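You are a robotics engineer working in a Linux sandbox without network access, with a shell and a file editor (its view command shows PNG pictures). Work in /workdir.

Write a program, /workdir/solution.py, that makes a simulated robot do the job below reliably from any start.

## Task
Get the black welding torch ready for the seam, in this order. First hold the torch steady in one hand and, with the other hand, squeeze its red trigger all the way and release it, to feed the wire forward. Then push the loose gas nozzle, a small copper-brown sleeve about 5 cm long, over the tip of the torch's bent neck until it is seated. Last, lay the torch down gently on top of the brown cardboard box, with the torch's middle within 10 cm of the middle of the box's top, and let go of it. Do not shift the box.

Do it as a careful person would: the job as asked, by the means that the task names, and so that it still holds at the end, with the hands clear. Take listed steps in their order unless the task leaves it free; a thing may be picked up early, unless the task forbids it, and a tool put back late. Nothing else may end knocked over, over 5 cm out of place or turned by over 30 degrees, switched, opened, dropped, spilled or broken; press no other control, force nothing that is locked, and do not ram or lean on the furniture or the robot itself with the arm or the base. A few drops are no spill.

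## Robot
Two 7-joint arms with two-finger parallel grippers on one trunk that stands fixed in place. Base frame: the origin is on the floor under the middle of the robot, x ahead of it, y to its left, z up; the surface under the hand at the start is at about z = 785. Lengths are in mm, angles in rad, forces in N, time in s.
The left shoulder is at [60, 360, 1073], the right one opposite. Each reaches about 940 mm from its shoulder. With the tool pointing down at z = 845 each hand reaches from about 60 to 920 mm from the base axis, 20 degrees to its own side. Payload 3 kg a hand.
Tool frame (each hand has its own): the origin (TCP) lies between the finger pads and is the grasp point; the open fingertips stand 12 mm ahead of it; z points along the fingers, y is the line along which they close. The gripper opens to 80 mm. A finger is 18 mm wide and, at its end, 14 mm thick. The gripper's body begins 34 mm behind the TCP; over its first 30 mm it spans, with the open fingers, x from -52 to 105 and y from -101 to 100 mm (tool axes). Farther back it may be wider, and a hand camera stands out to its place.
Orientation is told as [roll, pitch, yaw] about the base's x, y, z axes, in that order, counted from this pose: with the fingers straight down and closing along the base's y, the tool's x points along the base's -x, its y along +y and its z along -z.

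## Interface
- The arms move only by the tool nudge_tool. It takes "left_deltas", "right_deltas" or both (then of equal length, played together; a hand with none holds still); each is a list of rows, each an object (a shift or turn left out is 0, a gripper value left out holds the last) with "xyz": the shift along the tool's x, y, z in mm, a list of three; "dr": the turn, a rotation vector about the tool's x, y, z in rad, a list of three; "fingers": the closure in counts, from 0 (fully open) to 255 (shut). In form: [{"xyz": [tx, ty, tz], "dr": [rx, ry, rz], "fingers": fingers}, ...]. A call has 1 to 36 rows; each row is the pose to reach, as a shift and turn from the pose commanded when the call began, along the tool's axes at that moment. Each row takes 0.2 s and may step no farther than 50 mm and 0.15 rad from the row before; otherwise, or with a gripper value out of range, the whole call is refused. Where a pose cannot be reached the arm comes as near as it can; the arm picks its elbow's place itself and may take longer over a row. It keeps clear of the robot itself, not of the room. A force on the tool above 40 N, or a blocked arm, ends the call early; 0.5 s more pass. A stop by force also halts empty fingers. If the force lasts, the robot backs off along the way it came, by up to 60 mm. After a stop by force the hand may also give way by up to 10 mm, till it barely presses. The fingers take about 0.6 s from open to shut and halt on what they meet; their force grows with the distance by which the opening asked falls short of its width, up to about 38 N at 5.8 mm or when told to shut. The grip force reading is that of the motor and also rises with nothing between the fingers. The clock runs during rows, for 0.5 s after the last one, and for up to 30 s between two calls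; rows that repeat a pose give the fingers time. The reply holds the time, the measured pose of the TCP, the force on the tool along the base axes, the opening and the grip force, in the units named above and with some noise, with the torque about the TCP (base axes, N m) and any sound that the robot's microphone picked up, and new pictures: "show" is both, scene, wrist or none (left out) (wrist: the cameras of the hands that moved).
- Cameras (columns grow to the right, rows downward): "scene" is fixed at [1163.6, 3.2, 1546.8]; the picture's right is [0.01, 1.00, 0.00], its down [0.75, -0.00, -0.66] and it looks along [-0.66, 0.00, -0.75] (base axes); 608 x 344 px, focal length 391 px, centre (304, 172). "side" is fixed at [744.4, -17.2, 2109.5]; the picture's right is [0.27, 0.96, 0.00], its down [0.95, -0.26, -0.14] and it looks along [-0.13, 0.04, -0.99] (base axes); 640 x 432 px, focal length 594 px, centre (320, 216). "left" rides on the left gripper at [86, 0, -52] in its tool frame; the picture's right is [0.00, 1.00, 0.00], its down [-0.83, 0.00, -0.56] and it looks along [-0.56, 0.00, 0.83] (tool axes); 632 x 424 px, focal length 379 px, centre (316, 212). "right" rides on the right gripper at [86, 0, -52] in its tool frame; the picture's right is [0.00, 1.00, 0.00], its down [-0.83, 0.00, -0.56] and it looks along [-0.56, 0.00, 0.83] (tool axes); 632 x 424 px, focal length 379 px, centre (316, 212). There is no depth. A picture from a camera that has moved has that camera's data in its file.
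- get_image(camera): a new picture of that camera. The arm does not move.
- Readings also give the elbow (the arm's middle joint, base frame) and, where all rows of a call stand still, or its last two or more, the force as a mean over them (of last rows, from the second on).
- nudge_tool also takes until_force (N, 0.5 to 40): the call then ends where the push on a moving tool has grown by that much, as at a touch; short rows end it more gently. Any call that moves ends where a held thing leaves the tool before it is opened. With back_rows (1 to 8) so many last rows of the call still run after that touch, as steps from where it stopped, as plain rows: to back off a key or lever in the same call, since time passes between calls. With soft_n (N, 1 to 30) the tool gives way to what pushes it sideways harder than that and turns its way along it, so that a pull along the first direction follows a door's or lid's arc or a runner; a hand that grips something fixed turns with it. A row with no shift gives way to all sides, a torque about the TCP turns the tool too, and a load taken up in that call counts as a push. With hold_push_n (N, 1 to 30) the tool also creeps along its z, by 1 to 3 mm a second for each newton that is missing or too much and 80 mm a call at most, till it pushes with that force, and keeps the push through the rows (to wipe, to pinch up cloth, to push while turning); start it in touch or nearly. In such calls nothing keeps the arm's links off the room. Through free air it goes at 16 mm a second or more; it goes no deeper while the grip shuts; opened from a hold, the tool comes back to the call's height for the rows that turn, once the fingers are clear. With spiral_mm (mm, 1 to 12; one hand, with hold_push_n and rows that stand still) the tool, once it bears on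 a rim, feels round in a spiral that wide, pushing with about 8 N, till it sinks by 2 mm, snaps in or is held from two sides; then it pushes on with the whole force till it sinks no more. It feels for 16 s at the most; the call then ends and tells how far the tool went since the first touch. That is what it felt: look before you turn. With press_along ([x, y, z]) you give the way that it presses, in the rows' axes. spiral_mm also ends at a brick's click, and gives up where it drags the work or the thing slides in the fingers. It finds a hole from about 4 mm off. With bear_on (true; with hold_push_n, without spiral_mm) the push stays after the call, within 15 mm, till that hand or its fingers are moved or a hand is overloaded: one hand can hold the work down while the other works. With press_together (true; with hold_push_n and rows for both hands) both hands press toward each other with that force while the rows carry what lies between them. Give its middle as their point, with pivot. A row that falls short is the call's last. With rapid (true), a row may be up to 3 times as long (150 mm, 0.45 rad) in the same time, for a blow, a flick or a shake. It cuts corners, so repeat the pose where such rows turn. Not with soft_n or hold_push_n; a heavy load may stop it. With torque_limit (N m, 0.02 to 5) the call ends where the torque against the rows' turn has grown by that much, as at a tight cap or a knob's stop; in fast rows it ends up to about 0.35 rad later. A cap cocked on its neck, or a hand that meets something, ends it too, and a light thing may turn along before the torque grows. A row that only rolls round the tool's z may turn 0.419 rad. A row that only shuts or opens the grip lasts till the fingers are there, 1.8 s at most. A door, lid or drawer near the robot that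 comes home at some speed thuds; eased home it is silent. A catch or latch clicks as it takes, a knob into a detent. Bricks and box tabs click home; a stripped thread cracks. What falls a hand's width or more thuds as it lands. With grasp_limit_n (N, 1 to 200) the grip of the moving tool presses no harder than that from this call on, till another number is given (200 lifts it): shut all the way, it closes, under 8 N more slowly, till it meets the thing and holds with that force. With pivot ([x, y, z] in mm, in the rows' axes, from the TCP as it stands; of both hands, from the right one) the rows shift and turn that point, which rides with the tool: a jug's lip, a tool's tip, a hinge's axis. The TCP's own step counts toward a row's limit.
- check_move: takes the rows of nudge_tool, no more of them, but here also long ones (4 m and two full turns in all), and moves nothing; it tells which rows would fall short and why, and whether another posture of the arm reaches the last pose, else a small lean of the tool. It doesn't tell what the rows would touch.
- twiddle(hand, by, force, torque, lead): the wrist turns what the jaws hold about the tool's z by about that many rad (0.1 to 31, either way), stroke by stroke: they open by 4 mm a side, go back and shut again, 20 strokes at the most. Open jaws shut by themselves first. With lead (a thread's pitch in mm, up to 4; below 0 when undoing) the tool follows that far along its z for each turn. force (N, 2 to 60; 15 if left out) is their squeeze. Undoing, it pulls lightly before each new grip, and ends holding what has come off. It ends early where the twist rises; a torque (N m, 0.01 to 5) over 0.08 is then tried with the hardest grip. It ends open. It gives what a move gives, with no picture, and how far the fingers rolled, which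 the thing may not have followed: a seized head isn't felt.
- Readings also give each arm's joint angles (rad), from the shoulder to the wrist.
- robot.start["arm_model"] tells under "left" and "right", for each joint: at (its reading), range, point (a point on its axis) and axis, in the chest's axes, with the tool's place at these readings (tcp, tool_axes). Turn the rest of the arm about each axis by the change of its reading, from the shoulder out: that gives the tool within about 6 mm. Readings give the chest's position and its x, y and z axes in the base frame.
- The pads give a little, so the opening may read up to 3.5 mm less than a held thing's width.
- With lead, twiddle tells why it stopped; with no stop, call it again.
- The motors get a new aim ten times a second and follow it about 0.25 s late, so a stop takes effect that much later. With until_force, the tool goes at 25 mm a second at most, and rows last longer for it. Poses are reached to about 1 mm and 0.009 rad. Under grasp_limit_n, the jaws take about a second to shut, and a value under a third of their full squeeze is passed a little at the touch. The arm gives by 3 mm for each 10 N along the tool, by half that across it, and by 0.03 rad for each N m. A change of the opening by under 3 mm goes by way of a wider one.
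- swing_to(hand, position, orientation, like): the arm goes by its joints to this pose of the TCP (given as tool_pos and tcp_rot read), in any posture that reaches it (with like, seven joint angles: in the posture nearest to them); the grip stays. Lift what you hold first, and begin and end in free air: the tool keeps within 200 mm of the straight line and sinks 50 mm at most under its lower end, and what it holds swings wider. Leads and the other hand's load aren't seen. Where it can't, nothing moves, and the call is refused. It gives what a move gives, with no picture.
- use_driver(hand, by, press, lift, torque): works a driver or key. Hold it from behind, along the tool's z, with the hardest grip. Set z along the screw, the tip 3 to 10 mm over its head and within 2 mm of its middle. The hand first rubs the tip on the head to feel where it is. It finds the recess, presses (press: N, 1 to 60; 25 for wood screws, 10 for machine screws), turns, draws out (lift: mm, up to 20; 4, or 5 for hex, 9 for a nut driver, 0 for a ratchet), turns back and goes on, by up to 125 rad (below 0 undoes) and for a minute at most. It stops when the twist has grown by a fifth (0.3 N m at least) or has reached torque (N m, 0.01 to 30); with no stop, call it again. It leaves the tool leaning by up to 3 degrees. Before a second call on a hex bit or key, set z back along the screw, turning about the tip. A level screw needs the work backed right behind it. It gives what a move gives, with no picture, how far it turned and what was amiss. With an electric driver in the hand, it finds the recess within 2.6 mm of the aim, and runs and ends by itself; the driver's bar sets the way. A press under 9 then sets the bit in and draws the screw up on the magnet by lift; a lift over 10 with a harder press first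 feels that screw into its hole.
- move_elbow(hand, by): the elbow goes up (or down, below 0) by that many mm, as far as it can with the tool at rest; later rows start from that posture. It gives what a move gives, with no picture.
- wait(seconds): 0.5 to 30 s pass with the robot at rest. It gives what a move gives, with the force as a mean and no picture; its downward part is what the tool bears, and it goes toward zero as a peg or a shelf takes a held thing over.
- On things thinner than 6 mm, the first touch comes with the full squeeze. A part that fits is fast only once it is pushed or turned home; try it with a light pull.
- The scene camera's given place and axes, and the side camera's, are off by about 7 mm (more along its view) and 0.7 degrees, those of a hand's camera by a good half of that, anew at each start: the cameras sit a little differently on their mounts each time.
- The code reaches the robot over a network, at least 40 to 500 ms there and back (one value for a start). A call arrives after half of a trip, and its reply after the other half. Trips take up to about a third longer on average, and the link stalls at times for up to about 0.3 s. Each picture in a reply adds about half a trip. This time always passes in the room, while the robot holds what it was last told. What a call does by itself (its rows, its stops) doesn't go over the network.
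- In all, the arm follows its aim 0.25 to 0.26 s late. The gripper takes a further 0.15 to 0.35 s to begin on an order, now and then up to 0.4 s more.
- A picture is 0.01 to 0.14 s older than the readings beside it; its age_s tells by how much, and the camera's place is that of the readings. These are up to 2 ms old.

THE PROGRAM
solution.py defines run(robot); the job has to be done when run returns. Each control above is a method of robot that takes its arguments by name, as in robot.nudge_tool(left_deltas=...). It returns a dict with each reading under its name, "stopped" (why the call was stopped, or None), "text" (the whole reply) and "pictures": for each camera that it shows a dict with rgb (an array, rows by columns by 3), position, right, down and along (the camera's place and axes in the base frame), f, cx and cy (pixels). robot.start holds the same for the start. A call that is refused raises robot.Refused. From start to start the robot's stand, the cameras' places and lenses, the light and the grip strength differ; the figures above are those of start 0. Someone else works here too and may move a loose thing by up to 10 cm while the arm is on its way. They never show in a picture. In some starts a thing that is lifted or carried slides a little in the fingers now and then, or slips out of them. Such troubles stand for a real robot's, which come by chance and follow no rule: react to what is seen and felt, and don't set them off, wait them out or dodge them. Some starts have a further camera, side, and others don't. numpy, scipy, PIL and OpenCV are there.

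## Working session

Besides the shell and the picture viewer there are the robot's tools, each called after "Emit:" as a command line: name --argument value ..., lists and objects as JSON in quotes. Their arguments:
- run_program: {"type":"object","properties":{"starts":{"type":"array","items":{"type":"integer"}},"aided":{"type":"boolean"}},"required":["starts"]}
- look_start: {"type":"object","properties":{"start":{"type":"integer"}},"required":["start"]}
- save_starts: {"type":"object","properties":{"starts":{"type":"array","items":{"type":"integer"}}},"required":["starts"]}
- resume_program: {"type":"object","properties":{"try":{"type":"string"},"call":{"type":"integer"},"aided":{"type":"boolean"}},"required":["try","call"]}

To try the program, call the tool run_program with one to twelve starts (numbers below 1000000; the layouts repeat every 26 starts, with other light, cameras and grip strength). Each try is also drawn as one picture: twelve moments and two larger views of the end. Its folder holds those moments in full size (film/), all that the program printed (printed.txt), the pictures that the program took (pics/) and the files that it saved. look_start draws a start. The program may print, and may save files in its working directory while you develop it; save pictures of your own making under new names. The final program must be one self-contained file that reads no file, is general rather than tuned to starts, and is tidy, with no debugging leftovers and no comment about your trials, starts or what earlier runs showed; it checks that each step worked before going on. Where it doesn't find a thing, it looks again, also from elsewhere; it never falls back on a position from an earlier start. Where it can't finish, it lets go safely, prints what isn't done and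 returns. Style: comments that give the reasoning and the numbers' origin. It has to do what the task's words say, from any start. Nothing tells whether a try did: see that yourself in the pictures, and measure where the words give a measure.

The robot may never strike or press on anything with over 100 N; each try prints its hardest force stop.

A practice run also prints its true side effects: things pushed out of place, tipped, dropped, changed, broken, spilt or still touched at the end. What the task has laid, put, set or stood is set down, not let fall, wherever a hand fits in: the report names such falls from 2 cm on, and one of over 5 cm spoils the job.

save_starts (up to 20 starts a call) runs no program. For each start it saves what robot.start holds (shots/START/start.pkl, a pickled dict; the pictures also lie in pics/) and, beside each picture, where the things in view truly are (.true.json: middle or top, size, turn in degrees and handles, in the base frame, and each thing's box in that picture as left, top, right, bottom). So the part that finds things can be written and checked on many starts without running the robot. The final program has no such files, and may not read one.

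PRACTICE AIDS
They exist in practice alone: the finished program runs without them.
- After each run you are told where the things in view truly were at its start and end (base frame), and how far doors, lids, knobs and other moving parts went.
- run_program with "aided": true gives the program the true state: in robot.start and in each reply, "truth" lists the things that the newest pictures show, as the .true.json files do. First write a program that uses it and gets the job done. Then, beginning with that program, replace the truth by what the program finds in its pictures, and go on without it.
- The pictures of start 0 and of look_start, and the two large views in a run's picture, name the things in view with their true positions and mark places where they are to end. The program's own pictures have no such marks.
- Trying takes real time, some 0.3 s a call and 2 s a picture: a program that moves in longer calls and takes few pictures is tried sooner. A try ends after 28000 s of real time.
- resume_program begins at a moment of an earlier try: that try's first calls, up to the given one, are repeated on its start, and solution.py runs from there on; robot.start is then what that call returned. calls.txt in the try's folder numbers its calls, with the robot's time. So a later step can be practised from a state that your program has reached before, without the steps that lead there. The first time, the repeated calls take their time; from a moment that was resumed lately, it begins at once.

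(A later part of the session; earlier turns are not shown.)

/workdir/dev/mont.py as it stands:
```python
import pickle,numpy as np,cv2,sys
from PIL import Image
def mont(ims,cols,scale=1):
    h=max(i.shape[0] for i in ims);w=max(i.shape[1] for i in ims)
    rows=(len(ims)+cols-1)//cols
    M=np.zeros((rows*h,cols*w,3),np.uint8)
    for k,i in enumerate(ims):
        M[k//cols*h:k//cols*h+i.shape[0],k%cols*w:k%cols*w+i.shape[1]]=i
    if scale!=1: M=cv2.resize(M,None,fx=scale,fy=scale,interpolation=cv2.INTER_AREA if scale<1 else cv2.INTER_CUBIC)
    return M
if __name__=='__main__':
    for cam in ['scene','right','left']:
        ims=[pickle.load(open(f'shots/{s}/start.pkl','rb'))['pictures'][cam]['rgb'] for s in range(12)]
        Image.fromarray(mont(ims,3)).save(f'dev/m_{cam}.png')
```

```bash
cd /workdir && sed -n 1150,1608p solution.py
```

```text
    def park(self):
        for hand in sorted((self.left, self.right), key=lambda hand: -hand.pose.p[2]):
            hand.park()

    # ---- taking and putting down

    def feel_down(self, hand, goal, **options):
        """Goes down with a light touch, since the program knows only the torch, the nozzle and the carton."""
        if hand.move(goal, until_force=7, **options) and hand.gap(goal) > 4:
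            if hand is self.left:  # the two ways to take the nozzle are then tried by turns
                self.blocked = not self.blocked
            raise Trouble(f"the {hand.name} hand met something on its way down")

    def take(self, hand, grasp, opening, widths, what):
        """From just over a grasp: down, and shut on a thing of known width."""
        above = grasp.shifted(-22 * grasp.R[:, 2])
        self.feel_down(hand, above, step=15, fingers=closure(opening))
        if hand.gap(above) > 2:
            hand.go(above, within=2, until_force=7)
        self.feel_down(hand, grasp, step=5)
        if not widths[0] < hand.grip(SHUT) < widths[1]:
            raise Trouble(f"the {hand.name} hand shut to {hand.width} mm, which is not the {what}")
        hand.taken_at = hand.pose

    def release(self, hand):
        """Opens by 16 mm, draws the fingers back along themselves, and rises."""
        hand.grip(closure(hand.width + 16))
        hand.taken_at = None
        hand.move(hand.pose.shifted(-30 * hand.pose.R[:, 2]), step=10)
        hand.move(hand.pose.shifted(100 * Z), step=30)

    def touch_down(self, hand, goal):
        """Lowers what a hand holds till it rests, which should be at the goal."""
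        if not hand.move(goal.shifted(12 * Z), step=10, until_force=8):
            hand.move(hand.pose.shifted((goal.p[2] - 8 - hand.pose.p[2]) * Z), step=2, until_force=5)

    def let_go(self):
        """Puts back whatever the hands hold, and takes them out of the way."""
        for hand in (self.left, self.right):
            place = hand.taken_at
            try:
                if place and hand.width > 5:
                    if hand is self.left:
                        self.carry(place)
                    else:
                        height = max(place.p[2] + 20, hand.pose.p[2])
                        hand.move(Pose(np.append(place.p[:2], height), place.R), step=15, swing=0.08)
                    self.touch_down(hand, place)
            except Trouble as trouble:
                print(f"While putting back: {trouble}")
            if hand.pose.p[2] < (self.table or TABLE) + 200:
                self.release(hand)
            hand.taken_at = None
        self.park()

    def across(self, torch, at, back=0.0, aside=0.0, wanted=5.0):
        """A grasp across the torch that leans back and aside, and the room that it leaves.

        The lean aside changes by no more than it takes to keep the wide gripper off the carton.
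        """
        along, fingers, options = torch.R[:, 0], finger_points(opening_at(at)), []
        ground = self.ground(torch)
        for lean in sorted(np.radians(range(-20, 21, 2)), key=lambda lean: abs(lean - aside)):
            grasp = Pose(torch.at(at * X), turn(lean * along) @ over(along, -1) @ turn(-back * Y))
            grasp = grasp.shifted(max(ground + 2.5 - grasp.at(fingers)[:, 2].min(), 0) * Z)
            options.append((grasp, self.room(grasp.at(np.vstack([HAND_BODY, fingers])))))
            if options[-1][1] >= wanted or ground > self.table:
                break
        return max(options, key=lambda option: option[1])

    def take_torch(self, at=BALANCE, back=0.0, aside=0.0):
        """With the right hand, by the handle or the neck.  Returns the torch's pose in the tool's frame."""
        grasp, room = self.across(self.torch, at, back, aside)
        if room < 1:
            raise Trouble("there is no room for the hand at the torch")
        # A last look before the grasp: someone may have moved the torch meanwhile.
        view = self.right.look(grasp.shifted(-100 * grasp.R[:, 2]), fingers=OPEN)
        seen, sure = fit_lying_torch([view], self.torch, LEVEL)
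        if sure < 0.42 or np.linalg.norm(seen.at(at * X) - self.torch.at(at * X)) > 6:
            raise Trouble("the torch is no longer where it was")
        widths = (31, 40) if at < 0 else (10.5, 16)  # the handle is 35 mm thick, the neck 13
        self.take(self.right, grasp, opening_at(at), widths, "torch")
        return self.right.pose.inverse() * self.torch

    def carry_torch(self, held, goal):
        """To 45 mm over the goal.  Returns how the torch then sits in the hand, and the views that show it."""
        right = self.right
        above = (goal * held.inverse()).shifted(45 * Z)
        height = max(right.pose.p[2] + 45 * (right.gap(right.taken_at) < 5), above.p[2])
        right.go(Pose(np.append(right.pose.p[:2], height), right.pose.R), step=10)
        right.go(Pose(np.append(above.p[:2], height), above.R), step=20, swing=0.08)
        return self.measure_held_torch(held)

    def set_torch_down(self, held, goal):
        self.left.park()
        tool = goal * held.inverse()
        # If the nose has sunk in the fingers, the camera would touch first; the table then levels the torch.
        excess = max(np.arcsin(-tool.R[2, 0]) - APART - 0.03, 0)
        self.touch_down(self.right, Pose(tool.p, tool.R @ turn(excess * Y)))
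        if self.right.width < 10:
            raise Trouble("the torch slipped out of the fingers")
        if self.right.pose.p[2] > tool.p[2] + 25:
            raise Trouble("the torch met something on its way down")
        self.torch = goal
        self.release(self.right)

    # ---- before the first two steps: where both hands can work on the torch

    def workable(self, torch, spare):
        """Whether the tip points to the left arm, the cable rests on the table and the right hand has room.

        With the handle's rear less than 100 mm from the edge the cable's loop slides off,
        and its weight then rolls the torch harder (0.27 N m) than a grasp on the neck holds.
        """
        rear, tip = torch.at([-180 * X, tip_line(TIP_END)])
        return (rear[0] > self.edge + 95 + 2 * spare and tip[0] > self.edge + 50 + 2 * spare
                and abs(wrap(heading(torch.R @ TIP_AXIS) - TIP_HEADING)) < 0.6 and abs(torch.R[2, 2]) > 0.9
                and abs(torch.p[2] - self.table - TORCH_AXIS_HEIGHT) < 8
                and all(self.across(torch, at, wanted=spare)[1] >= spare for at in (HOLD_AT, BALANCE, 70, 85)))

    def lay_out(self):
        up, was, options = face(self.torch), self.torch.at(BALANCE * X), []
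        for angle in TIP_HEADING - up * BEND + np.radians([0, 5, 10, 20] if up > 0 else [0, -15, -30]):
            for x in self.edge + np.arange(100, 141, 5):
                for y in was[1] + np.arange(-200, 201, 20):
                    torch = lying_torch(BALANCE * X, np.array([x, y, self.table + TORCH_AXIS_HEIGHT]), angle, up)
                    # The farther the tip is from the table's edge, the safer a nozzle that slips.
                    options.append((abs(y - was[1]) - 2 * torch.at(tip_line(TIP_END))[0], torch))
        for _, goal in sorted(options, key=lambda option: option[0]):
            if self.room(goal.at(TORCH.centre), (NOZZLE, self.nozzle)) > 45 and self.workable(goal, 10):
                held, _ = self.carry_torch(self.take_torch(), goal)
                self.set_torch_down(held, goal)
                return
        raise Trouble("there is no room to lay the torch")

    # ---- first step: the trigger

    def feed_wire(self):
        left, right = self.left, self.right
        goal = flat(self.torch, BALANCE * X)
        held = self.take_torch(HOLD_AT, APART)
        # Held so far back, the nose sinks by some 10 degrees, and the wire would run into the table.
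        for _ in range(4):
            held, _ = self.carry_torch(held, goal)
            torch = right.pose * held
            if torch.at(tip_line(TIP_END + 100))[2] > self.table + 30:
                break
        else:
            raise Trouble("the torch does not stay level in the fingers")
        R = axes(-face(torch) * torch.R[:, 2], torch.R[:, 0]) @ turn(-APART * Y)
        for at in range(-32, -16, 2):  # as far from the trigger's hinge as the other hand allows
            grasp = Pose(torch.at([at, 6, 3 * face(torch)]), R)  # midway across handle and trigger
            if cdist(grasp.at(HAND_BODY), right.pose.at(HAND_BODY)).min() > 7:
                break
        else:
            raise Trouble("the right hand is too near the trigger")
        clear = grasp.shifted(-70 * R[:, 2] + 20 * torch.R[:, 0])
        left.go(clear, step=25, within=3)
        left.go(grasp, step=6, within=2, until_force=6)
        left.heard = ""
        left.play([{"fingers": SHUT}])
        squeezed = left.width
        left.grip(OPEN)
        left.go(clear, step=20)
        if "click" not in left.heard or not SQUEEZED[0] < squeezed < SQUEEZED[1]:
            raise Trouble(f"the trigger did not click at its stop; the fingers shut to {squeezed} mm")
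        self.wire_fed, self.feeds = True, self.feeds + 1
        self.set_torch_down(held, goal)

    # ---- second step: the nozzle

    def carry(self, goal):
        """Takes the nozzle to a place over the goal, as low as the torch and the carton allow.

        Should it slip out, it then has little way to fall and to roll.
        """
        left, torch = self.left, (TORCH, self.torch)
        start, (pose_at, _) = left.pose, left.way(goal)
        way = [pose_at(share) for share in np.linspace(0, 1, 15)]
        for height in self.table + np.arange(50, 160, 10):
            poses = [Pose(np.append(pose.p[:2], height), pose.R) for pose in way]
            if all(self.room(pose.at(HAND_BODY), torch) > 10 and
                   self.room(pose.p[None], torch) > 40 for pose in poses):  # the nozzle reaches 36 mm from the TCP
                break
        if abs(height - start.p[2]) > 5:
            left.go(poses[0], step=10)
        self.nozzle = Pose(np.append(poses[7].p[:2], self.table), DOWN)  # where to look for it first
        left.go(poses[-1], step=15, swing=0.08)

    def nozzle_grasps(self):
        """Grasps that let the hand later push the nozzle on level, close over the table.

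        The fingers slant to the nozzle's axis, with the camera on the mouth's side: by 30
        degrees if it stands; by 57 if it lies, which is all that the table allows.
        """
        at, mouth = self.nozzle.at(NOZZLE_GRIP * Z), self.nozzle.R[:, 2]
        if standing(self.nozzle):
            return [Pose(at, tool_axes(yaw, -SLANT)) for yaw in np.radians([30, 0, -30, 60, -60, -90, -120])]
        return [Pose(np.append(at[:2], max(at[2], self.table + 16.5)), tool_axes(heading(-mouth), np.radians(33)))]

    def take_nozzle(self, grasp, opening, widths):
        left, was = self.left, self.nozzle
        left.go(grasp.shifted(140 * Z), fingers=closure(max(opening, 60)))
        self.feel_down(left, grasp.shifted(-60 * grasp.R[:, 2]), step=20)
        view = left.look()
        if self.mouth == np.inf:
            view.hide(TORCH, self.torch)
        spread = [3, 3, 0.3, 0.003, 0.003, 0.003] if standing(was) else [0.3, 3, 3, 0.05, 0.005, 0.001]
        pose, sure = refine(NOZZLE, [view], was, NOZZLE_MIDDLE, spread)
        if sure < 0.55:  # someone may have moved it meanwhile
            raise Trouble("the nozzle is no longer where it was")
        self.nozzle = pose
        self.take(left, grasp.shifted(pose.at(NOZZLE_GRIP * Z) - was.at(NOZZLE_GRIP * Z)), opening, widths, "nozzle")

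    def free_nozzle(self):
        """Takes a nozzle that is too near other things any way it can, and puts it in the open."""
        left, nozzle, options = self.left, self.nozzle, []
        middle, torch = nozzle.at(NOZZLE_MIDDLE), (TORCH, self.torch)
        for yaw in heading(nozzle.R[:, 2]) + np.radians(np.arange(0, 360, 15)):
            for pitch, roll in np.radians([(0, 0), (20, 0), (33, 0), (-20, 0), (0, 15), (0, -15), (20, 15), (20, -15)]):
                R = tool_axes(yaw, pitch, roll)
                slant = abs(R[:, 1] @ nozzle.R[:, 2])
                if 0.55 < slant < 0.96:
                    continue
                opening = 66 if slant > 0.9 else 26 + 24 * slant  # end to end, or across
                fingers = finger_points(opening)
                grasp = Pose(middle, R)
                grasp = grasp.shifted(max(self.table + 2.5 - grasp.at(fingers)[:, 2].min(), 0) * Z)
                outline = grasp.at(np.vstack([HAND_BODY, fingers]))
                room = self.room(outline, torch)
                awkward = abs(pitch) + 4 * abs(roll) + 3 * slant + abs(wrap(yaw)) / 4  # weighed against mm of room
                awkward += max(outline[:, 0].max() - self.edge - OPEN_STRIP, 0) / 10
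                options.append((min(room, 8) - awkward, room, grasp, opening))
        _, room, grasp, opening = max(options, key=lambda option: option[0])
        if room < 0:
            raise Trouble("there is no room for the hand at the nozzle")
        self.take_nozzle(grasp, opening, (48, 56) if opening > 60 else (13, 21))
        spots = [np.array([self.edge + x, middle[1] + y, middle[2]]) for x in (140, 170) for y in range(-100, 301, 20)]
        spot = max(spots, key=lambda at: min(self.room(at[None], torch), 130) - np.linalg.norm(at - middle) / 10)
        place = left.pose.shifted(spot - middle)
        self.carry(place)
        self.touch_down(left, place)
        self.nozzle, self.blocked = nozzle.shifted(spot - middle), False
        self.release(left)

    def fetch_nozzle(self):
        """Picks up the nozzle and brings it level before the tip.  Returns its pose in the tool's frame."""
        left, hanging = self.left, self.mouth < np.inf
        outline = np.vstack([HAND_BODY, finger_points(36)])  # 9 mm to spare on each side of the nozzle
        for _ in range(2):
            if not hanging:
                self.seek_nozzle()
            grasps = self.nozzle_grasps()
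            rooms = [self.room(grasp.at(outline), (TORCH, self.torch), (WIRE, self.torch)) for grasp in grasps]
            if hanging or max(rooms) > 2 and not self.blocked:
                break
            self.free_nozzle()
        else:
            raise Trouble("there is no room for the hand at the nozzle")
        self.take_nozzle(grasps[np.argmax(np.minimum(rooms, 15))], 36, (14.5, 20))
        # The fingers centre the nozzle and lay its axis along their pads.
        held = left.pose.inverse() * self.nozzle
        mouth = unit(held.R[:, 2] * [1, 0, 1])
        held = Pose(held.at(NOZZLE_GRIP * Z) * [1, 0, 1] - NOZZLE_GRIP * mouth, axes(mouth, X))
        if hanging:
            left.go(left.pose.shifted((WAITING - self.mouth) * self.torch.R @ TIP_AXIS), step=5)
            left.taken_at, self.mouth = left.pose, np.inf
        self.approach_tip(held)
        return held

    def approach_tip(self, held):
        """Tilts the hand first and turns it last; the direct way would flip the wrist into a joint's end."""
        left, goal = self.left, beside_tip(self.raised(self.torch), held, WAITING)
        yaw, lean = yaw_and_lean(goal.R)
        if left.pose.p[0] > self.edge + OPEN_STRIP - 60:  # the wide hand turns in the open
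            self.carry(left.pose.shifted((self.edge + OPEN_STRIP - 110 - left.pose.p[0]) * X))
        if standing(left.pose * held):
            self.carry(Pose(left.pose.p, tool_axes(left.yaw)))
        self.carry(Pose(goal.p, turn((yaw - 1.05) * Z) @ turn(lean) @ DOWN))
        self.carry(goal)

    def raised(self, torch):
        """The torch tilted about its handle's rear till the left hand clears the table with the nozzle."""
        rear, ahead = torch.at([-125 * X, tip_line(150)])
        along = level(heading(torch.R[:, 0]))
        return torch.turned((self.table + 48 - ahead[2]) / np.dot(ahead - rear, along) * np.cross(along, Z), rear)

    def measure_held_nozzle(self, held, view, missed):
        """One picture gives the mouth's height to some 4 mm, the grasp to 2 unless it has slid since."""
        left, grip, mouth = self.left, NOZZLE_GRIP * Z, NOZZLE_LENGTH * Z
        guess = left.pose * held
        pose = find_held_nozzle(view, guess, grip)
        if pose is None or left.width < 13:
            raise Trouble("the nozzle is not to be seen in the fingers")
        if not missed and np.all(abs(guess.local(pose.at(mouth)) - mouth) < [5, 3, 3.5]):
            pose, _ = refine(NOZZLE, [view], pose, grip, [1, 0.3, 4, 0.01, 0.02, 0.001], guess)
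        return left.pose.inverse() * pose

    def measure_tip(self, neck, held, missed):
        """Raises the tip, and looks at it from the side and from straight ahead.

        Returns the torch's pose in the right tool's frame and the nozzle's in the left one's.
        """
        left, right = self.left, self.right
        # The steeper the hand, the higher and nearer it has to come to have the whole tip in view.
        steep = max(slant_of(held) - SLANT, 0)
        for _ in range(4):
            right.go(self.raised(right.pose * neck) * neck.inverse(), step=6, swing=0.04, within=3)
            guess, grip = right.pose * neck, neck.inverse().p
            views = [left.look(place(guess, held, WAITING - 40 * steep).shifted(55 * steep * Z), step=15)
                     for place in (beside_tip, on_tip)]
            held = self.measure_held_nozzle(held, views[-1], missed)
            pose = search(TIP, views, guess, grip, [3, 2, 2, 0.12, 0.03, 0.03], (8, 4, 2))  # it may roll in the fingers
            pose, sure = refine(TIP, views, pose, grip, [4, 3, 3, 0.15, 0.04, 0.04], guess)
            neck = right.pose.inverse() * pose
            if sure > 0.6 and pose.at(tip_line(150))[2] > self.table + 38:
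                # The wire gives way to any touch.  Before the nozzle is on, it can be fed anew.
                if not wire_shows(views[0], pose) and self.feeds < 3:
                    self.wire_fed = False
                    raise Trouble("the wire has been pushed back")
                return neck, held
        raise Trouble("the torch's tip is not to be seen at rest")

    def push(self, torch, held, depths):
        """Pushes the nozzle toward the collar, then eases off.  Returns whether it snapped home, and if it missed.

        It rubs with 18 N and has to pass a bead at 24 N, so over 32 N it is at its stop.  The
        two arms and grips give by 0.8 mm or more for each newton, so the hand aims beyond
        the collar: by each of the depths in turn.
        """
        left, out = self.left, torch.R @ TIP_AXIS
        left.heard, reached = "", COLLAR - mouth_at(torch, left.pose * held)
        for depth in depths:
            stopped = left.move(left.pose.shifted((reached - depth) * out), step=2.5, until_force=27)
            reached, load = depth, left.force() @ out
            self.pushed_home = "snap" in left.heard or load > 32
            if self.right.width < 10:
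                raise Trouble("the torch slipped out of the fingers")
            if self.pushed_home or load < NO_LOAD:
                break
        left.move(left.pose.shifted(0.8 * load * out), step=4)
        snapped = "snap" in left.heard
        return snapped, load < NO_LOAD and not (snapped or stopped)  # after a stop the hand has given way by itself

    def slide_on(self, neck, held):
        """Over the tip and the holder's shoulder, with a light touch, and then home."""
        left, right = self.left, self.right
        for attempt in range(3):
            neck, held = self.measure_tip(neck, held, attempt > 0)
            torch = right.pose * neck
            if on_tip(torch, held, COLLAR).at(HAND_BODY)[:, 2].min() < self.table + 3:
                spot = np.append(left.taken_at.p[:2], self.table + NOZZLE_LENGTH)
                left.taken_at = Pose(spot, tool_axes(0.5)) * held.inverse()  # to be stood up there, and taken anew
                raise Trouble("the nozzle has tilted too far in the fingers")
            left.go(on_tip(torch, held, WAITING), step=8)  # from there on the wire runs inside the nozzle
            left.go(on_tip(torch, held, TIP_END + 8), step=5, within=1)
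            place, left.taken_at, self.nozzle_offered = left.taken_at, None, True
            stopped = left.move(on_tip(torch, held, HOLDER_END - 8), step=2.5, until_force=10)
            if left.width < 10:
                raise Trouble("the nozzle slipped out of the fingers")
            if not stopped or mouth_at(torch, left.pose * held) < HOLDER_END - 6:
                snapped, missed = self.push(torch, held, [24])  # in one go, or the nozzle creeps in the fingers
                if not missed:
                    left.grip(closure(30))
                    return neck, snapped
            left.go(on_tip(torch, held, WAITING), step=5)
            left.taken_at = place
        raise Trouble("the nozzle does not go over the tip")

    def press_home(self, neck):
        """Where the grip is too weak to take the nozzle past the bead, the fingertips press on its end."""
        left, torch, held = self.left, self.right.pose * neck, BEFORE_FINGERTIPS
        behind = on_tip(torch, held, HOLDER_END + 12)
        aside = behind.shifted(20 * Z - 35 * np.sign(behind.R[0, 1]) * behind.R[:, 1])  # tells the nozzle's height
        left.go(Pose(behind.p, left.pose.R), step=10, fingers=closure(40))
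        self.see_mouth([left.look(pose, step=10) for pose in (behind, aside)], torch)
        left.go(behind, step=10)
        if self.mouth > HOLDER_END - 2:
            raise Trouble("the nozzle does not hold on the tip")
        # Pressed on, the tip gives by 1.5 mm toward the outside of its bend; the aim allows for that.
        torch = torch.shifted(self.nozzle.p - nozzle_on(torch, self.mouth).p + 1.5 * torch.R @ np.cross(TIP_AXIS, Z))
        left.go(on_tip(torch, held, self.mouth + 8), step=8, within=1.5, fingers=closure(8))  # the wire passes between
        # In short steps: a push that lasts after the snap can wrench the torch out of a weak grip.
        if not self.push(torch, held, range(9, 43, 3))[0]:
            raise Trouble("the nozzle did not snap home")

    def fit_nozzle(self):
        left, right = self.left, self.right
        right.park()
        stuck = self.mouth < HOLDER_END - 2  # then it holds by itself, and only needs pressing home
        held = BEFORE_FINGERTIPS if stuck else self.fetch_nozzle()
        if stuck:
            left.go(Pose(left.pose.p, tool_axes(TIP_HEADING - 1.05, 1.0)))
            self.approach_tip(held)
        neck = self.take_torch(85 if slant_of(held) < 0.8 else 70)  # a steeper left hand needs more room
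        if stuck:
            right.go(self.raised(right.pose * neck) * neck.inverse(), step=6, swing=0.04, within=3)
            snapped = False
        else:
            neck, snapped = self.slide_on(neck, held)
        if not snapped:
            self.press_home(neck)
        self.release(left)
        left.park()
        self.touch_down(right, right.taken_at)
        self.release(right)

    # ---- third step: onto the carton

    def on_carton(self):
        """The task allows the torch's middle 100 mm from the top's; 20 are kept in hand."""
        middle = self.carton.local(self.torch.at(TORCH_MIDDLE))
        return np.linalg.norm(middle[:2]) < 80 and abs(middle[2] - TORCH_AXIS_HEIGHT) < 15

    def lay_on_carton(self):
        def place():
            return lying_torch(OVER_MIDDLE, self.carton.p + TORCH_AXIS_HEIGHT * Z, CARTON_HEADING, face(self.torch))

        self.laid_down = False
        self.left.park()
        # Upright, the tool gets 805 mm from the shoulder at that height.  Leaning it brings
        # the wrist, 200 mm behind the fingers, nearer; 55 mm are kept in hand for levelling.
        far = np.linalg.norm((place().at(BALANCE * X) - self.right.shoulder)[:2])
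        held = self.take_torch(aside=-max(far - 750, 0) / 200)
        for _ in range(3):
            goal = place()
            held, views = self.carry_torch(held, goal)
            carton, sure = find_carton(views, self.table)  # someone may have moved it meanwhile
            if sure < 0.5 or np.linalg.norm(carton.p - self.carton.p) < 20:
                self.set_torch_down(held, goal)
                self.laid_down = True
                self.right.park()
                return
            self.carton = carton
            self.left.park()
        raise Trouble("the carton does not stay in its place")


def run(robot):
    job = Job(robot)
    patience = 25  # a slip or a missed grasp is worth many tries, a search of the whole bench only two
    try:
        while patience > 0:
            try:
                step = job.next_step()
                if step is None:
                    job.park()
                    print("The wire is fed, the nozzle is seated and the torch lies on the box.")
                    return
                patience -= 0.25
                step()
            except (Trouble, robot.Refused) as trouble:
                print(f"Trying again: {trouble}"[:140])
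                job.setbacks += 1
                patience -= 11 if isinstance(trouble, Lost) else 0.75
                job.let_go()
    except (Trouble, robot.Refused) as trouble:
        print(f"Cannot go on: {trouble}")
    print("Not done:", job.not_done())
```

Emit:
run_program --starts '[601,602,603,604,605,606,607,608,609,610,611,612]'

```text
start 601: the program ran to its end; ended at 440 s after 186 calls; force stops 0; side effects: none; picture: runs/041_start601/film.png
truly, at the start (base frame, mm): welding torch middle [531.0, -124.0, 804.0], turned -90.0 degrees; torch trigger middle [552.0, -134.0, 803.0], turned to -0.0 degrees (shut 0.0, open 8.0); wire carton middle [790.0, -60.0, 820.0], turned -90.0 degrees; gas nozzle middle [600.0, 170.0, 811.0], turned -90.0 degrees; butt joint plate middle [764.0, 190.0, 787.0], turned -90.0 degrees; fillet base plate middle [770.0, -250.0, 787.0], turned -90.0 degrees; angle bracket middle [787.0, -250.0, 804.0], turned -90.0 degrees; butt joint plate middle [816.0, 190.0, 787.0], turned -90.0 degrees
truly, at the end (base frame, mm): welding torch middle [735.0, -37.0, 865.0], turned -136.0 degrees; torch trigger middle [742.0, -58.0, 867.0], turned to -0.0 degrees (shut 0.0, open 8.0); wire carton middle [790.0, -60.0, 820.0], turned -90.0 degrees; torch cable middle [502.0, -640.0, 776.0]; box section offcut middle [830.0, 392.0, 812.0], turned 0.0 degrees; angle bracket middle [787.0, -250.0, 804.0], turned -90.0 degrees; fillet base plate middle [770.0, -250.0, 787.0], turned -90.0 degrees; gas nozzle middle [735.0, 131.0, 859.0], turned 44.0 degrees; butt joint plate middle [764.0, 190.0, 787.0], turned -90.0 degrees; butt joint plate middle [816.0, 190.0, 787.0], turned -90.0 degrees
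truly, parts that move: torch trigger turns from 0 (shut) to 8 (open) degrees: -0 at the start, -0 to 8 on the way, -0 at the end
Trying again: it found no way there; nothing moved
The wire is fed, the nozzle is seated and the torch lies on the box.

start 602: the program ran to its end; ended at 438 s after 176 calls; force stops 0; side effects: none; picture: runs/041_start602/film.png
truly, at the start (base frame, mm): welding torch middle [532.0, -74.0, 804.0], turned -90.0 degrees; torch trigger middle [552.0, -84.0, 803.0], turned to -0.0 degrees (shut 0.0, open 8.0); wire carton middle [790.0, -10.0, 820.0], turned -90.0 degrees; gas nozzle middle [600.0, 220.0, 811.0], turned -90.0 degrees; butt joint plate middle [764.0, 240.0, 787.0], turned -90.0 degrees; butt joint plate middle [816.0, 240.0, 787.0], turned -90.0 degrees; fillet base plate middle [770.0, -200.0, 787.0], turned -90.0 degrees; angle bracket middle [787.0, -200.0, 804.0], turned -90.0 degrees; box section offcut middle [830.0, 442.0, 812.0], turned 0.0 degrees; torch cable middle [497.0, -612.0, 778.0]
truly, at the end (base frame, mm): welding torch middle [735.0, 13.0, 865.0], turned -135.0 degrees; torch trigger middle [742.0, -8.0, 867.0], turned to -0.0 degrees (shut 0.0, open 8.0); wire carton middle [790.0, -10.0, 820.0], turned -90.0 degrees; torch cable middle [503.0, -589.0, 777.0]; gas nozzle middle [732.0, 181.0, 859.0], turned 51.0 degrees; box section offcut middle [830.0, 442.0, 812.0], turned 0.0 degrees; butt joint plate middle [764.0, 240.0, 787.0], turned -90.0 degrees; angle bracket middle [787.0, -200.0, 804.0], turned -90.0 degrees; fillet base plate middle [770.0, -200.0, 787.0], turned -90.0 degrees; butt joint plate middle [816.0, 240.0, 787.0], turned -90.0 degrees
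truly, parts that move: torch trigger turns from 0 (shut) to 8 (open) degrees: -0 at the start, -0 to 8 on the way, -0 at the end; near clamp handle turns from 0 (shut) to 60 (open) degrees: -0 at the start, -0 to -0 on the way, -0 at the end
The wire is fed, the nozzle is seated and the torch lies on the box.

start 603: the program ran to its end; ended at 506 s after 213 calls; force stops 0; side effects: none; picture: runs/041_start603/film.png
truly, at the start (base frame, mm): welding torch middle [581.0, -124.0, 804.0], turned -90.0 degrees; torch trigger middle [602.0, -134.0, 803.0], turned to -0.0 degrees (shut 0.0, open 8.0); wire carton middle [840.0, -60.0, 820.0], turned -90.0 degrees; gas nozzle middle [650.0, 170.0, 811.0], turned -90.0 degrees; butt joint plate middle [814.0, 190.0, 787.0], turned -90.0 degrees; butt joint plate middle [866.0, 190.0, 787.0], turned -90.0 degrees; box section offcut middle [880.0, 392.0, 812.0], turned 0.0 degrees
truly, at the end (base frame, mm): welding torch middle [786.0, -36.0, 865.0], turned -135.0 degrees; torch trigger middle [793.0, -57.0, 867.0], turned to -0.0 degrees (shut 0.0, open 8.0); wire carton middle [840.0, -60.0, 820.0], turned -90.0 degrees; torch cable middle [553.0, -640.0, 776.0]; fillet base plate middle [820.0, -250.0, 787.0], turned -90.0 degrees; gas nozzle middle [784.0, 132.0, 859.0], turned -162.0 degrees; angle bracket middle [837.0, -250.0, 804.0], turned -90.0 degrees; box section offcut middle [880.0, 392.0, 812.0], turned 0.0 degrees; butt joint plate middle [814.0, 190.0, 787.0], turned -90.0 degrees
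truly, parts that move: torch trigger turns from 0 (shut) to 8 (open) degrees: -0 at the start, -0 to 8 on the way, -0 at the end; near clamp handle turns from 0 (shut) to 60 (open) degrees: -0 at the start, -0 to -0 on the way, -0 at the end
Trying again: stopped in row 10 (left hand): the held thing left the tool; the commanded pose is now the measured one
The wire is fed, the nozzle is seated and the torch lies on the box.

start 604: the program ran to its end; ended at 502 s after 210 calls; force stops 0; side effects: none; picture: runs/041_start604/film.png
truly, at the start (base frame, mm): welding torch middle [531.0, -174.0, 804.0], turned -90.0 degrees; torch trigger middle [551.0, -184.0, 803.0], turned to -0.0 degrees (shut 0.0, open 8.0); wire carton middle [790.0, -110.0, 820.0], turned -90.0 degrees; gas nozzle middle [600.0, 120.0, 811.0], turned -90.0 degrees; butt joint plate middle [764.0, 140.0, 787.0], turned -90.0 degrees; butt joint plate middle [816.0, 140.0, 787.0], turned -90.0 degrees; box section offcut middle [830.0, 342.0, 812.0], turned 0.0 degrees; square tube middle [964.0, 311.0, 865.0], turned 0.0 degrees; square tube middle [967.0, 333.0, 865.0], turned 0.0 degrees; square tube middle [970.0, 354.0, 865.0], turned 0.0 degrees; fillet base plate middle [770.0, -300.0, 787.0], turned -90.0 degrees; angle bracket middle [787.0, -300.0, 804.0], turned -90.0 degrees
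truly, at the end (base frame, mm): welding torch middle [731.0, -90.0, 865.0], turned -134.0 degrees; torch trigger middle [738.0, -111.0, 867.0], turned to -0.0 degrees (shut 0.0, open 8.0); wire carton middle [790.0, -110.0, 820.0], turned -90.0 degrees; angle bracket middle [787.0, -300.0, 804.0], turned -90.0 degrees; fillet base plate middle [770.0, -300.0, 787.0], turned -90.0 degrees; box section offcut middle [830.0, 342.0, 812.0], turned 0.0 degrees; torch cable middle [503.0, -690.0, 777.0]; gas nozzle middle [725.0, 78.0, 860.0], turned -92.0 degrees; butt joint plate middle [764.0, 140.0, 787.0], turned -90.0 degrees
truly, parts that move: torch trigger turns from 0 (shut) to 8 (open) degrees: -0 at the start, -0 to 8 on the way, -0 at the end; near clamp handle turns from 0 (shut) to 60 (open) degrees: -0 at the start, -0 to -0 on the way, -0 at the end
Trying again: stopped in row 2 (left hand): the held thing left the tool; the commanded pose is now the measured one
The wire is fed, the nozzle is seated and the torch lies on the box.

start 605: the program ran to its end; ended at 405 s after 176 calls; force stops 0; side effects: none; picture: runs/041_start605/film.png
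truly, at the start (base frame, mm): welding torch middle [531.0, -124.0, 804.0], turned -90.0 degrees; torch trigger middle [552.0, -134.0, 803.0], turned to -0.0 degrees (shut 0.0, open 8.0); wire carton middle [790.0, -60.0, 820.0], turned -90.0 degrees; gas nozzle middle [600.0, 170.0, 811.0], turned -90.0 degrees; butt joint plate middle [764.0, 190.0, 787.0], turned -90.0 degrees; box section offcut middle [830.0, 392.0, 812.0], turned 0.0 degrees; butt joint plate middle [816.0, 190.0, 787.0], turned -90.0 degrees; angle bracket middle [787.0, -250.0, 804.0], turned -90.0 degrees; fillet base plate middle [770.0, -250.0, 787.0], turned -90.0 degrees; square tube middle [964.0, 361.0, 865.0], turned 0.0 degrees; square tube middle [967.0, 383.0, 865.0], turned 0.0 degrees; torch cable middle [497.0, -662.0, 778.0]; square tube middle [970.0, 404.0, 865.0], turned 0.0 degrees; near frame rail middle [945.0, -208.0, 869.0], turned -90.0 degrees
truly, at the end (base frame, mm): welding torch middle [735.0, -35.0, 865.0], turned -136.0 degrees; torch trigger middle [742.0, -56.0, 867.0], turned to -0.0 degrees (shut 0.0, open 8.0); wire carton middle [790.0, -60.0, 820.0], turned -90.0 degrees; torch cable middle [502.0, -639.0, 777.0]; box section offcut middle [830.0, 392.0, 812.0], turned 0.0 degrees; angle bracket middle [787.0, -250.0, 804.0], turned -90.0 degrees; fillet base plate middle [770.0, -250.0, 787.0], turned -90.0 degrees; gas nozzle middle [735.0, 133.0, 859.0], turned 51.0 degrees; butt joint plate middle [764.0, 190.0, 787.0], turned -90.0 degrees; butt joint plate middle [816.0, 190.0, 787.0], turned -90.0 degrees
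truly, parts that move: torch trigger turns from 0 (shut) to 8 (open) degrees: -0 at the start, -0 to 8 on the way, -0 at the end; near clamp handle turns from 0 (shut) to 60 (open) degrees: -0 at the start, -0 to -0 on the way, -0 at the end
The wire is fed, the nozzle is seated and the torch lies on the box.

start 606: the program ran to its end; ended at 400 s after 175 calls; force stops 0; side effects: none; picture: runs/041_start606/film.png
truly, at the start (base frame, mm): welding torch middle [532.0, -74.0, 804.0], turned -90.0 degrees; torch trigger middle [552.0, -84.0, 803.0], turned to -0.0 degrees (shut 0.0, open 8.0); wire carton middle [790.0, -10.0, 820.0], turned -90.0 degrees; gas nozzle middle [600.0, 220.0, 811.0], turned -90.0 degrees; angle bracket middle [787.0, -200.0, 804.0], turned -90.0 degrees; fillet base plate middle [770.0, -200.0, 787.0], turned -90.0 degrees; butt joint plate middle [764.0, 240.0, 787.0], turned -90.0 degrees
truly, at the end (base frame, mm): welding torch middle [731.0, 10.0, 865.0], turned -133.0 degrees; torch trigger middle [738.0, -11.0, 867.0], turned to -0.0 degrees (shut 0.0, open 8.0); wire carton middle [790.0, -10.0, 820.0], turned -90.0 degrees; torch cable middle [503.0, -590.0, 777.0]; gas nozzle middle [724.0, 177.0, 860.0], turned 46.0 degrees; box section offcut middle [830.0, 442.0, 812.0], turned 0.0 degrees; butt joint plate middle [764.0, 240.0, 787.0], turned -90.0 degrees; angle bracket middle [787.0, -200.0, 804.0], turned -90.0 degrees; fillet base plate middle [770.0, -200.0, 787.0], turned -90.0 degrees; butt joint plate middle [816.0, 240.0, 787.0], turned -90.0 degrees
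truly, parts that move: torch trigger turns from 0 (shut) to 8 (open) degrees: -0 at the start, -0 to 8 on the way, -0 at the end; near clamp arm turns from 0 (shut) to 85 (open) degrees: 1.3 at the start, 1.3 to 1.3 on the way, 1.3 at the end
The wire is fed, the nozzle is seated and the torch lies on the box.

start 607: the program ran to its end; ended at 465 s after 179 calls; force stops 0; side effects: none; picture: runs/041_start607/film.png
truly, at the start (base frame, mm): welding torch middle [581.0, -124.0, 804.0], turned -90.0 degrees; torch trigger middle [602.0, -134.0, 803.0], turned to -0.0 degrees (shut 0.0, open 8.0); wire carton middle [840.0, -60.0, 820.0], turned -90.0 degrees; gas nozzle middle [650.0, 170.0, 811.0], turned -90.0 degrees; angle bracket middle [837.0, -250.0, 804.0], turned -90.0 degrees; fillet base plate middle [820.0, -250.0, 787.0], turned -90.0 degrees; butt joint plate middle [814.0, 190.0, 787.0], turned -90.0 degrees; butt joint plate middle [866.0, 190.0, 787.0], turned -90.0 degrees; near frame rail middle [995.0, -208.0, 869.0], turned -90.0 degrees
truly, at the end (base frame, mm): welding torch middle [783.0, -33.0, 865.0], turned -135.0 degrees; torch trigger middle [789.0, -54.0, 867.0], turned to -0.0 degrees (shut 0.0, open 8.0); wire carton middle [840.0, -60.0, 820.0], turned -90.0 degrees; torch cable middle [552.0, -639.0, 776.0]; gas nozzle middle [781.0, 134.0, 859.0], turned 44.0 degrees; fillet base plate middle [820.0, -250.0, 787.0], turned -90.0 degrees; angle bracket middle [837.0, -250.0, 804.0], turned -90.0 degrees; box section offcut middle [880.0, 392.0, 812.0], turned 0.0 degrees; butt joint plate middle [814.0, 190.0, 787.0], turned -90.0 degrees
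truly, parts that move: torch trigger turns from 0 (shut) to 8 (open) degrees: -0 at the start, -0 to 8 on the way, -0 at the end; near clamp arm turns from 0 (shut) to 85 (open) degrees: 1.3 at the start, 1.3 to 1.3 on the way, 1.3 at the end; near clamp handle turns from 0 (shut) to 60 (open) degrees: -0 at the start, -0 to -0 on the way, -0 at the end
The wire is fed, the nozzle is seated and the torch lies on the box.

start 608: the program ran to its end; ended at 498 s after 213 calls; force stops 0; side effects: none; picture: runs/041_start608/film.png
truly, at the start (base frame, mm): welding torch middle [532.0, -174.0, 804.0], turned -90.0 degrees; torch trigger middle [552.0, -184.0, 803.0], turned to -0.0 degrees (shut 0.0, open 8.0); wire carton middle [790.0, -110.0, 820.0], turned -90.0 degrees; gas nozzle middle [600.0, 120.0, 811.0], turned -90.0 degrees; butt joint plate middle [764.0, 140.0, 787.0], turned -90.0 degrees; butt joint plate middle [816.0, 140.0, 787.0], turned -90.0 degrees; box section offcut middle [830.0, 342.0, 812.0], turned 0.0 degrees; fillet base plate middle [770.0, -300.0, 787.0], turned -90.0 degrees; angle bracket middle [787.0, -300.0, 804.0], turned -90.0 degrees; square tube middle [964.0, 312.0, 865.0], turned 0.0 degrees; square tube middle [967.0, 333.0, 865.0], turned 0.0 degrees; square tube middle [970.0, 354.0, 865.0], turned 0.0 degrees; torch cable middle [497.0, -712.0, 778.0]
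truly, at the end (base frame, mm): welding torch middle [735.0, -87.0, 865.0], turned -135.0 degrees; torch trigger middle [742.0, -108.0, 867.0], turned to -0.0 degrees (shut 0.0, open 8.0); wire carton middle [790.0, -110.0, 820.0], turned -90.0 degrees; angle bracket middle [787.0, -300.0, 804.0], turned -90.0 degrees; fillet base plate middle [770.0, -300.0, 787.0], turned -90.0 degrees; box section offcut middle [830.0, 342.0, 812.0], turned 0.0 degrees; torch cable middle [502.0, -690.0, 777.0]; gas nozzle middle [734.0, 80.0, 859.0], turned 48.0 degrees; butt joint plate middle [764.0, 140.0, 787.0], turned -90.0 degrees
truly, parts that move: torch trigger turns from 0 (shut) to 8 (open) degrees: -0 at the start, -0 to 8 on the way, -0 at the end; near clamp handle turns from 0 (shut) to 60 (open) degrees: -0 at the start, -0 to -0 on the way, -0 at the end
Trying again: stopped in row 18 (left hand): the held thing left the tool; the commanded pose is now the measured one
The wire is fed, the nozzle is seated and the torch lies on the box.

start 609: the program ran to its end; ended at 459 s after 180 calls; force stops 0; side effects: none; picture: runs/041_start609/film.png
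truly, at the start (base frame, mm): welding torch middle [531.0, -124.0, 804.0], turned -90.0 degrees; torch trigger middle [552.0, -134.0, 803.0], turned to -0.0 degrees (shut 0.0, open 8.0); wire carton middle [790.0, -60.0, 820.0], turned -90.0 degrees; gas nozzle middle [600.0, 170.0, 811.0], turned -90.0 degrees; butt joint plate middle [764.0, 190.0, 787.0], turned -90.0 degrees; butt joint plate middle [816.0, 190.0, 787.0], turned -90.0 degrees; box section offcut middle [830.0, 392.0, 812.0], turned 0.0 degrees; angle bracket middle [787.0, -250.0, 804.0], turned -90.0 degrees; fillet base plate middle [770.0, -250.0, 787.0], turned -90.0 degrees; square tube middle [964.0, 361.0, 865.0], turned 0.0 degrees; square tube middle [967.0, 383.0, 865.0], turned 0.0 degrees; square tube middle [970.0, 404.0, 865.0], turned 0.0 degrees; near frame rail middle [945.0, -208.0, 869.0], turned -90.0 degrees
truly, at the end (base frame, mm): welding torch middle [733.0, -38.0, 865.0], turned -134.0 degrees; torch trigger middle [740.0, -59.0, 867.0], turned to -0.0 degrees (shut 0.0, open 8.0); wire carton middle [790.0, -60.0, 820.0], turned -90.0 degrees; torch cable middle [503.0, -640.0, 776.0]; box section offcut middle [830.0, 392.0, 812.0], turned 0.0 degrees; angle bracket middle [787.0, -250.0, 804.0], turned -90.0 degrees; fillet base plate middle [770.0, -250.0, 787.0], turned -90.0 degrees; gas nozzle middle [728.0, 129.0, 860.0], turned 45.0 degrees; butt joint plate middle [764.0, 190.0, 787.0], turned -90.0 degrees; butt joint plate middle [816.0, 190.0, 787.0], turned -90.0 degrees
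truly, parts that move: torch trigger turns from 0 (shut) to 8 (open) degrees: -0 at the start, -0 to 8 on the way, -0 at the end; near clamp handle turns from 0 (shut) to 60 (open) degrees: -0 at the start, -0 to -0 on the way, -0 at the end
The wire is fed, the nozzle is seated and the torch lies on the box.

start 610: the program ran to its end; ended at 465 s after 210 calls; force stops 0; side effects: none; picture: runs/041_start610/film.png
truly, at the start (base frame, mm): welding torch middle [532.0, -74.0, 804.0], turned -90.0 degrees; torch trigger middle [552.0, -84.0, 803.0], turned to -0.0 degrees (shut 0.0, open 8.0); wire carton middle [790.0, -10.0, 820.0], turned -90.0 degrees; gas nozzle middle [600.0, 220.0, 811.0], turned -90.0 degrees; angle bracket middle [787.0, -200.0, 804.0], turned -90.0 degrees; butt joint plate middle [764.0, 240.0, 787.0], turned -90.0 degrees; fillet base plate middle [770.0, -200.0, 787.0], turned -90.0 degrees; butt joint plate middle [816.0, 240.0, 787.0], turned -90.0 degrees; near clamp arm middle [969.0, -431.0, 900.0], turned to 1.3 degrees (shut 0.0, open 85.0); near frame rail middle [945.0, -158.0, 869.0], turned -90.0 degrees; box section offcut middle [830.0, 442.0, 812.0], turned 0.0 degrees; near clamp handle middle [1001.0, -431.0, 950.0], turned to -0.0 degrees (shut 0.0, open 60.0)
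truly, at the end (base frame, mm): welding torch middle [736.0, 12.0, 865.0], turned -135.0 degrees; torch trigger middle [742.0, -9.0, 867.0], turned to -0.0 degrees (shut 0.0, open 8.0); wire carton middle [790.0, -10.0, 820.0], turned -90.0 degrees; torch cable middle [502.0, -590.0, 776.0]; gas nozzle middle [735.0, 180.0, 859.0], turned 45.0 degrees; box section offcut middle [830.0, 442.0, 812.0], turned 0.0 degrees; butt joint plate middle [764.0, 240.0, 787.0], turned -90.0 degrees; angle bracket middle [787.0, -200.0, 804.0], turned -90.0 degrees; fillet base plate middle [770.0, -200.0, 787.0], turned -90.0 degrees; butt joint plate middle [816.0, 240.0, 787.0], turned -90.0 degrees
truly, parts that move: torch trigger turns from 0 (shut) to 8 (open) degrees: -0 at the start, -0 to 8 on the way, -0 at the end; near clamp arm turns from 0 (shut) to 85 (open) degrees: 1.3 at the start, 1.3 to 1.3 on the way, 1.3 at the end; near clamp handle turns from 0 (shut) to 60 (open) degrees: -0 at the start, -0 to -0 on the way, -0 at the end
The wire is fed, the nozzle is seated and the torch lies on the box.

start 611: the program ran to its end; ended at 400 s after 178 calls; force stops 0; side effects: none; picture: runs/041_start611/film.png
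truly, at the start (base frame, mm): welding torch middle [581.0, -124.0, 804.0], turned -90.0 degrees; torch trigger middle [602.0, -134.0, 803.0], turned to -0.0 degrees (shut 0.0, open 8.0); wire carton middle [840.0, -60.0, 820.0], turned -90.0 degrees; gas nozzle middle [650.0, 170.0, 811.0], turned -90.0 degrees; butt joint plate middle [814.0, 190.0, 787.0], turned -90.0 degrees; butt joint plate middle [866.0, 190.0, 787.0], turned -90.0 degrees; fillet base plate middle [820.0, -250.0, 787.0], turned -90.0 degrees; angle bracket middle [837.0, -250.0, 804.0], turned -90.0 degrees; box section offcut middle [880.0, 392.0, 812.0], turned 0.0 degrees
truly, at the end (base frame, mm): welding torch middle [782.0, -35.0, 865.0], turned -135.0 degrees; torch trigger middle [789.0, -56.0, 867.0], turned to -0.0 degrees (shut 0.0, open 8.0); wire carton middle [840.0, -60.0, 820.0], turned -90.0 degrees; torch cable middle [551.0, -640.0, 776.0]; gas nozzle middle [780.0, 132.0, 859.0], turned 45.0 degrees; box section offcut middle [880.0, 392.0, 812.0], turned 0.0 degrees; fillet base plate middle [820.0, -250.0, 787.0], turned -90.0 degrees; angle bracket middle [837.0, -250.0, 804.0], turned -90.0 degrees; butt joint plate middle [814.0, 190.0, 787.0], turned -90.0 degrees
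truly, parts that move: torch trigger turns from 0 (shut) to 8 (open) degrees: -0 at the start, -0 to 8 on the way, -0 at the end; near clamp arm turns from 0 (shut) to 85 (open) degrees: 1.3 at the start, 1.3 to 1.3 on the way, 1.3 at the end; near clamp handle turns from 0 (shut) to 60 (open) degrees: -0 at the start, -0 to -0 on the way, -0 at the end
The wire is fed, the nozzle is seated and the torch lies on the box.

start 612: the program ran to its end; ended at 467 s after 181 calls; force stops 0; side effects: none; picture: runs/041_start612/film.png
truly, at the start (base frame, mm): welding torch middle [532.0, -174.0, 804.0], turned -90.0 degrees; torch trigger middle [552.0, -184.0, 803.0], turned to -0.0 degrees (shut 0.0, open 8.0); wire carton middle [790.0, -110.0, 820.0], turned -90.0 degrees; gas nozzle middle [600.0, 120.0, 811.0], turned -90.0 degrees; angle bracket middle [787.0, -300.0, 804.0], turned -90.0 degrees; fillet base plate middle [770.0, -300.0, 787.0], turned -90.0 degrees; butt joint plate middle [764.0, 140.0, 787.0], turned -90.0 degrees; butt joint plate middle [816.0, 140.0, 787.0], turned -90.0 degrees
truly, at the end (base frame, mm): welding torch middle [733.0, -89.0, 865.0], turned -134.0 degrees; torch trigger middle [740.0, -110.0, 867.0], turned to -0.0 degrees (shut 0.0, open 8.0); wire carton middle [790.0, -110.0, 820.0], turned -90.0 degrees; angle bracket middle [787.0, -300.0, 804.0], turned -90.0 degrees; fillet base plate middle [770.0, -300.0, 787.0], turned -90.0 degrees; box section offcut middle [830.0, 342.0, 812.0], turned 0.0 degrees; torch cable middle [504.0, -690.0, 777.0]; gas nozzle middle [726.0, 78.0, 860.0], turned 46.0 degrees; butt joint plate middle [764.0, 140.0, 787.0], turned -90.0 degrees
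truly, parts that move: torch trigger turns from 0 (shut) to 8 (open) degrees: -0 at the start, -0 to 8 on the way, -0 at the end; near clamp arm turns from 0 (shut) to 85 (open) degrees: 1.3 at the start, 1.3 to 1.3 on the way, 1.3 at the end; near clamp handle turns from 0 (shut) to 60 (open) degrees: -0 at the start, -0 to -0 on the way, -0 at the end
The wire is fed, the nozzle is seated and the torch lies on the box.
```

```bash
cd /workdir && cp solution.py dev/final_v3.py && cat dev/t21.py && python3 dev/t21.py 041; ls runs/041_start601; cat runs/041_start601/calls.txt | head -60; for s in 603 604 608; do echo == $s; grep -n -i "left the tool\|thud\|heard" runs/041_start$s/calls.txt | head -20; done
```

```text
import sys,glob,numpy as np,cv2
sys.path.insert(0,'/workdir/dev')
from mont import mont
from PIL import Image
ims=[]
for d in sorted(glob.glob('/workdir/runs/'+sys.argv[1]+'*')):
    fs=sorted(glob.glob(d+'/pics/*_left.png'))
    f=fs[-3]
    im=np.array(Image.open(f).convert('RGB'))[40:340,140:560].copy()
    cv2.putText(im,d[-3:]+' '+f[-12:-9],(5,16),0,.55,(255,255,0),1,cv2.LINE_AA); ims.append(im)
Image.fromarray(mont(ims,3,1)).save('/workdir/dev/v.png')
calls.txt
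film
film.png
pics
printed.txt
solution.py
1 2.4 s nudge_tool
2 4.3 s nudge_tool
3 6.5 s nudge_tool
4 7.6 s nudge_tool
5 11.3 s nudge_tool
6 12.3 s nudge_tool
7 17.9 s nudge_tool
8 18.9 s nudge_tool
9 24.0 s nudge_tool
10 25.0 s nudge_tool
11 30.3 s nudge_tool
12 32.7 s nudge_tool
13 35.4 s nudge_tool
14 36.4 s nudge_tool
15 40.1 s nudge_tool
16 41.1 s nudge_tool
17 47.0 s nudge_tool
18 48.0 s nudge_tool
19 51.5 s nudge_tool
20 52.6 s nudge_tool
21 61.1 s nudge_tool
22 62.2 s nudge_tool
23 65.1 s nudge_tool
24 66.2 s nudge_tool
25 69.7 s nudge_tool
26 70.8 s nudge_tool
27 73.8 s nudge_tool
28 74.8 s nudge_tool
29 81.7 s nudge_tool
30 82.7 s nudge_tool
31 87.1 s nudge_tool
32 89.1 s nudge_tool
33 90.9 s nudge_tool
34 92.9 s nudge_tool
35 96.3 s nudge_tool
36 99.2 s nudge_tool
37 100.2 s nudge_tool
38 102.5 s nudge_tool
39 103.6 s nudge_tool
40 108.2 s nudge_tool
41 110.5 s nudge_tool
42 112.5 s nudge_tool
43 113.8 s nudge_tool
44 115.5 s nudge_tool
45 117.3 s nudge_tool
46 119.8 s nudge_tool
47 120.8 s nudge_tool
48 123.7 s nudge_tool
49 124.8 s nudge_tool
50 128.4 s nudge_tool
51 129.5 s nudge_tool
52 132.4 s nudge_tool
53 133.4 s nudge_tool
54 139.1 s nudge_tool
55 140.1 s nudge_tool
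56 144.5 s nudge_tool
57 146.5 s nudge_tool
58 148.4 s nudge_tool
59 150.5 s nudge_tool
60 151.5 s nudge_tool
== 603
== 604
== 608
```

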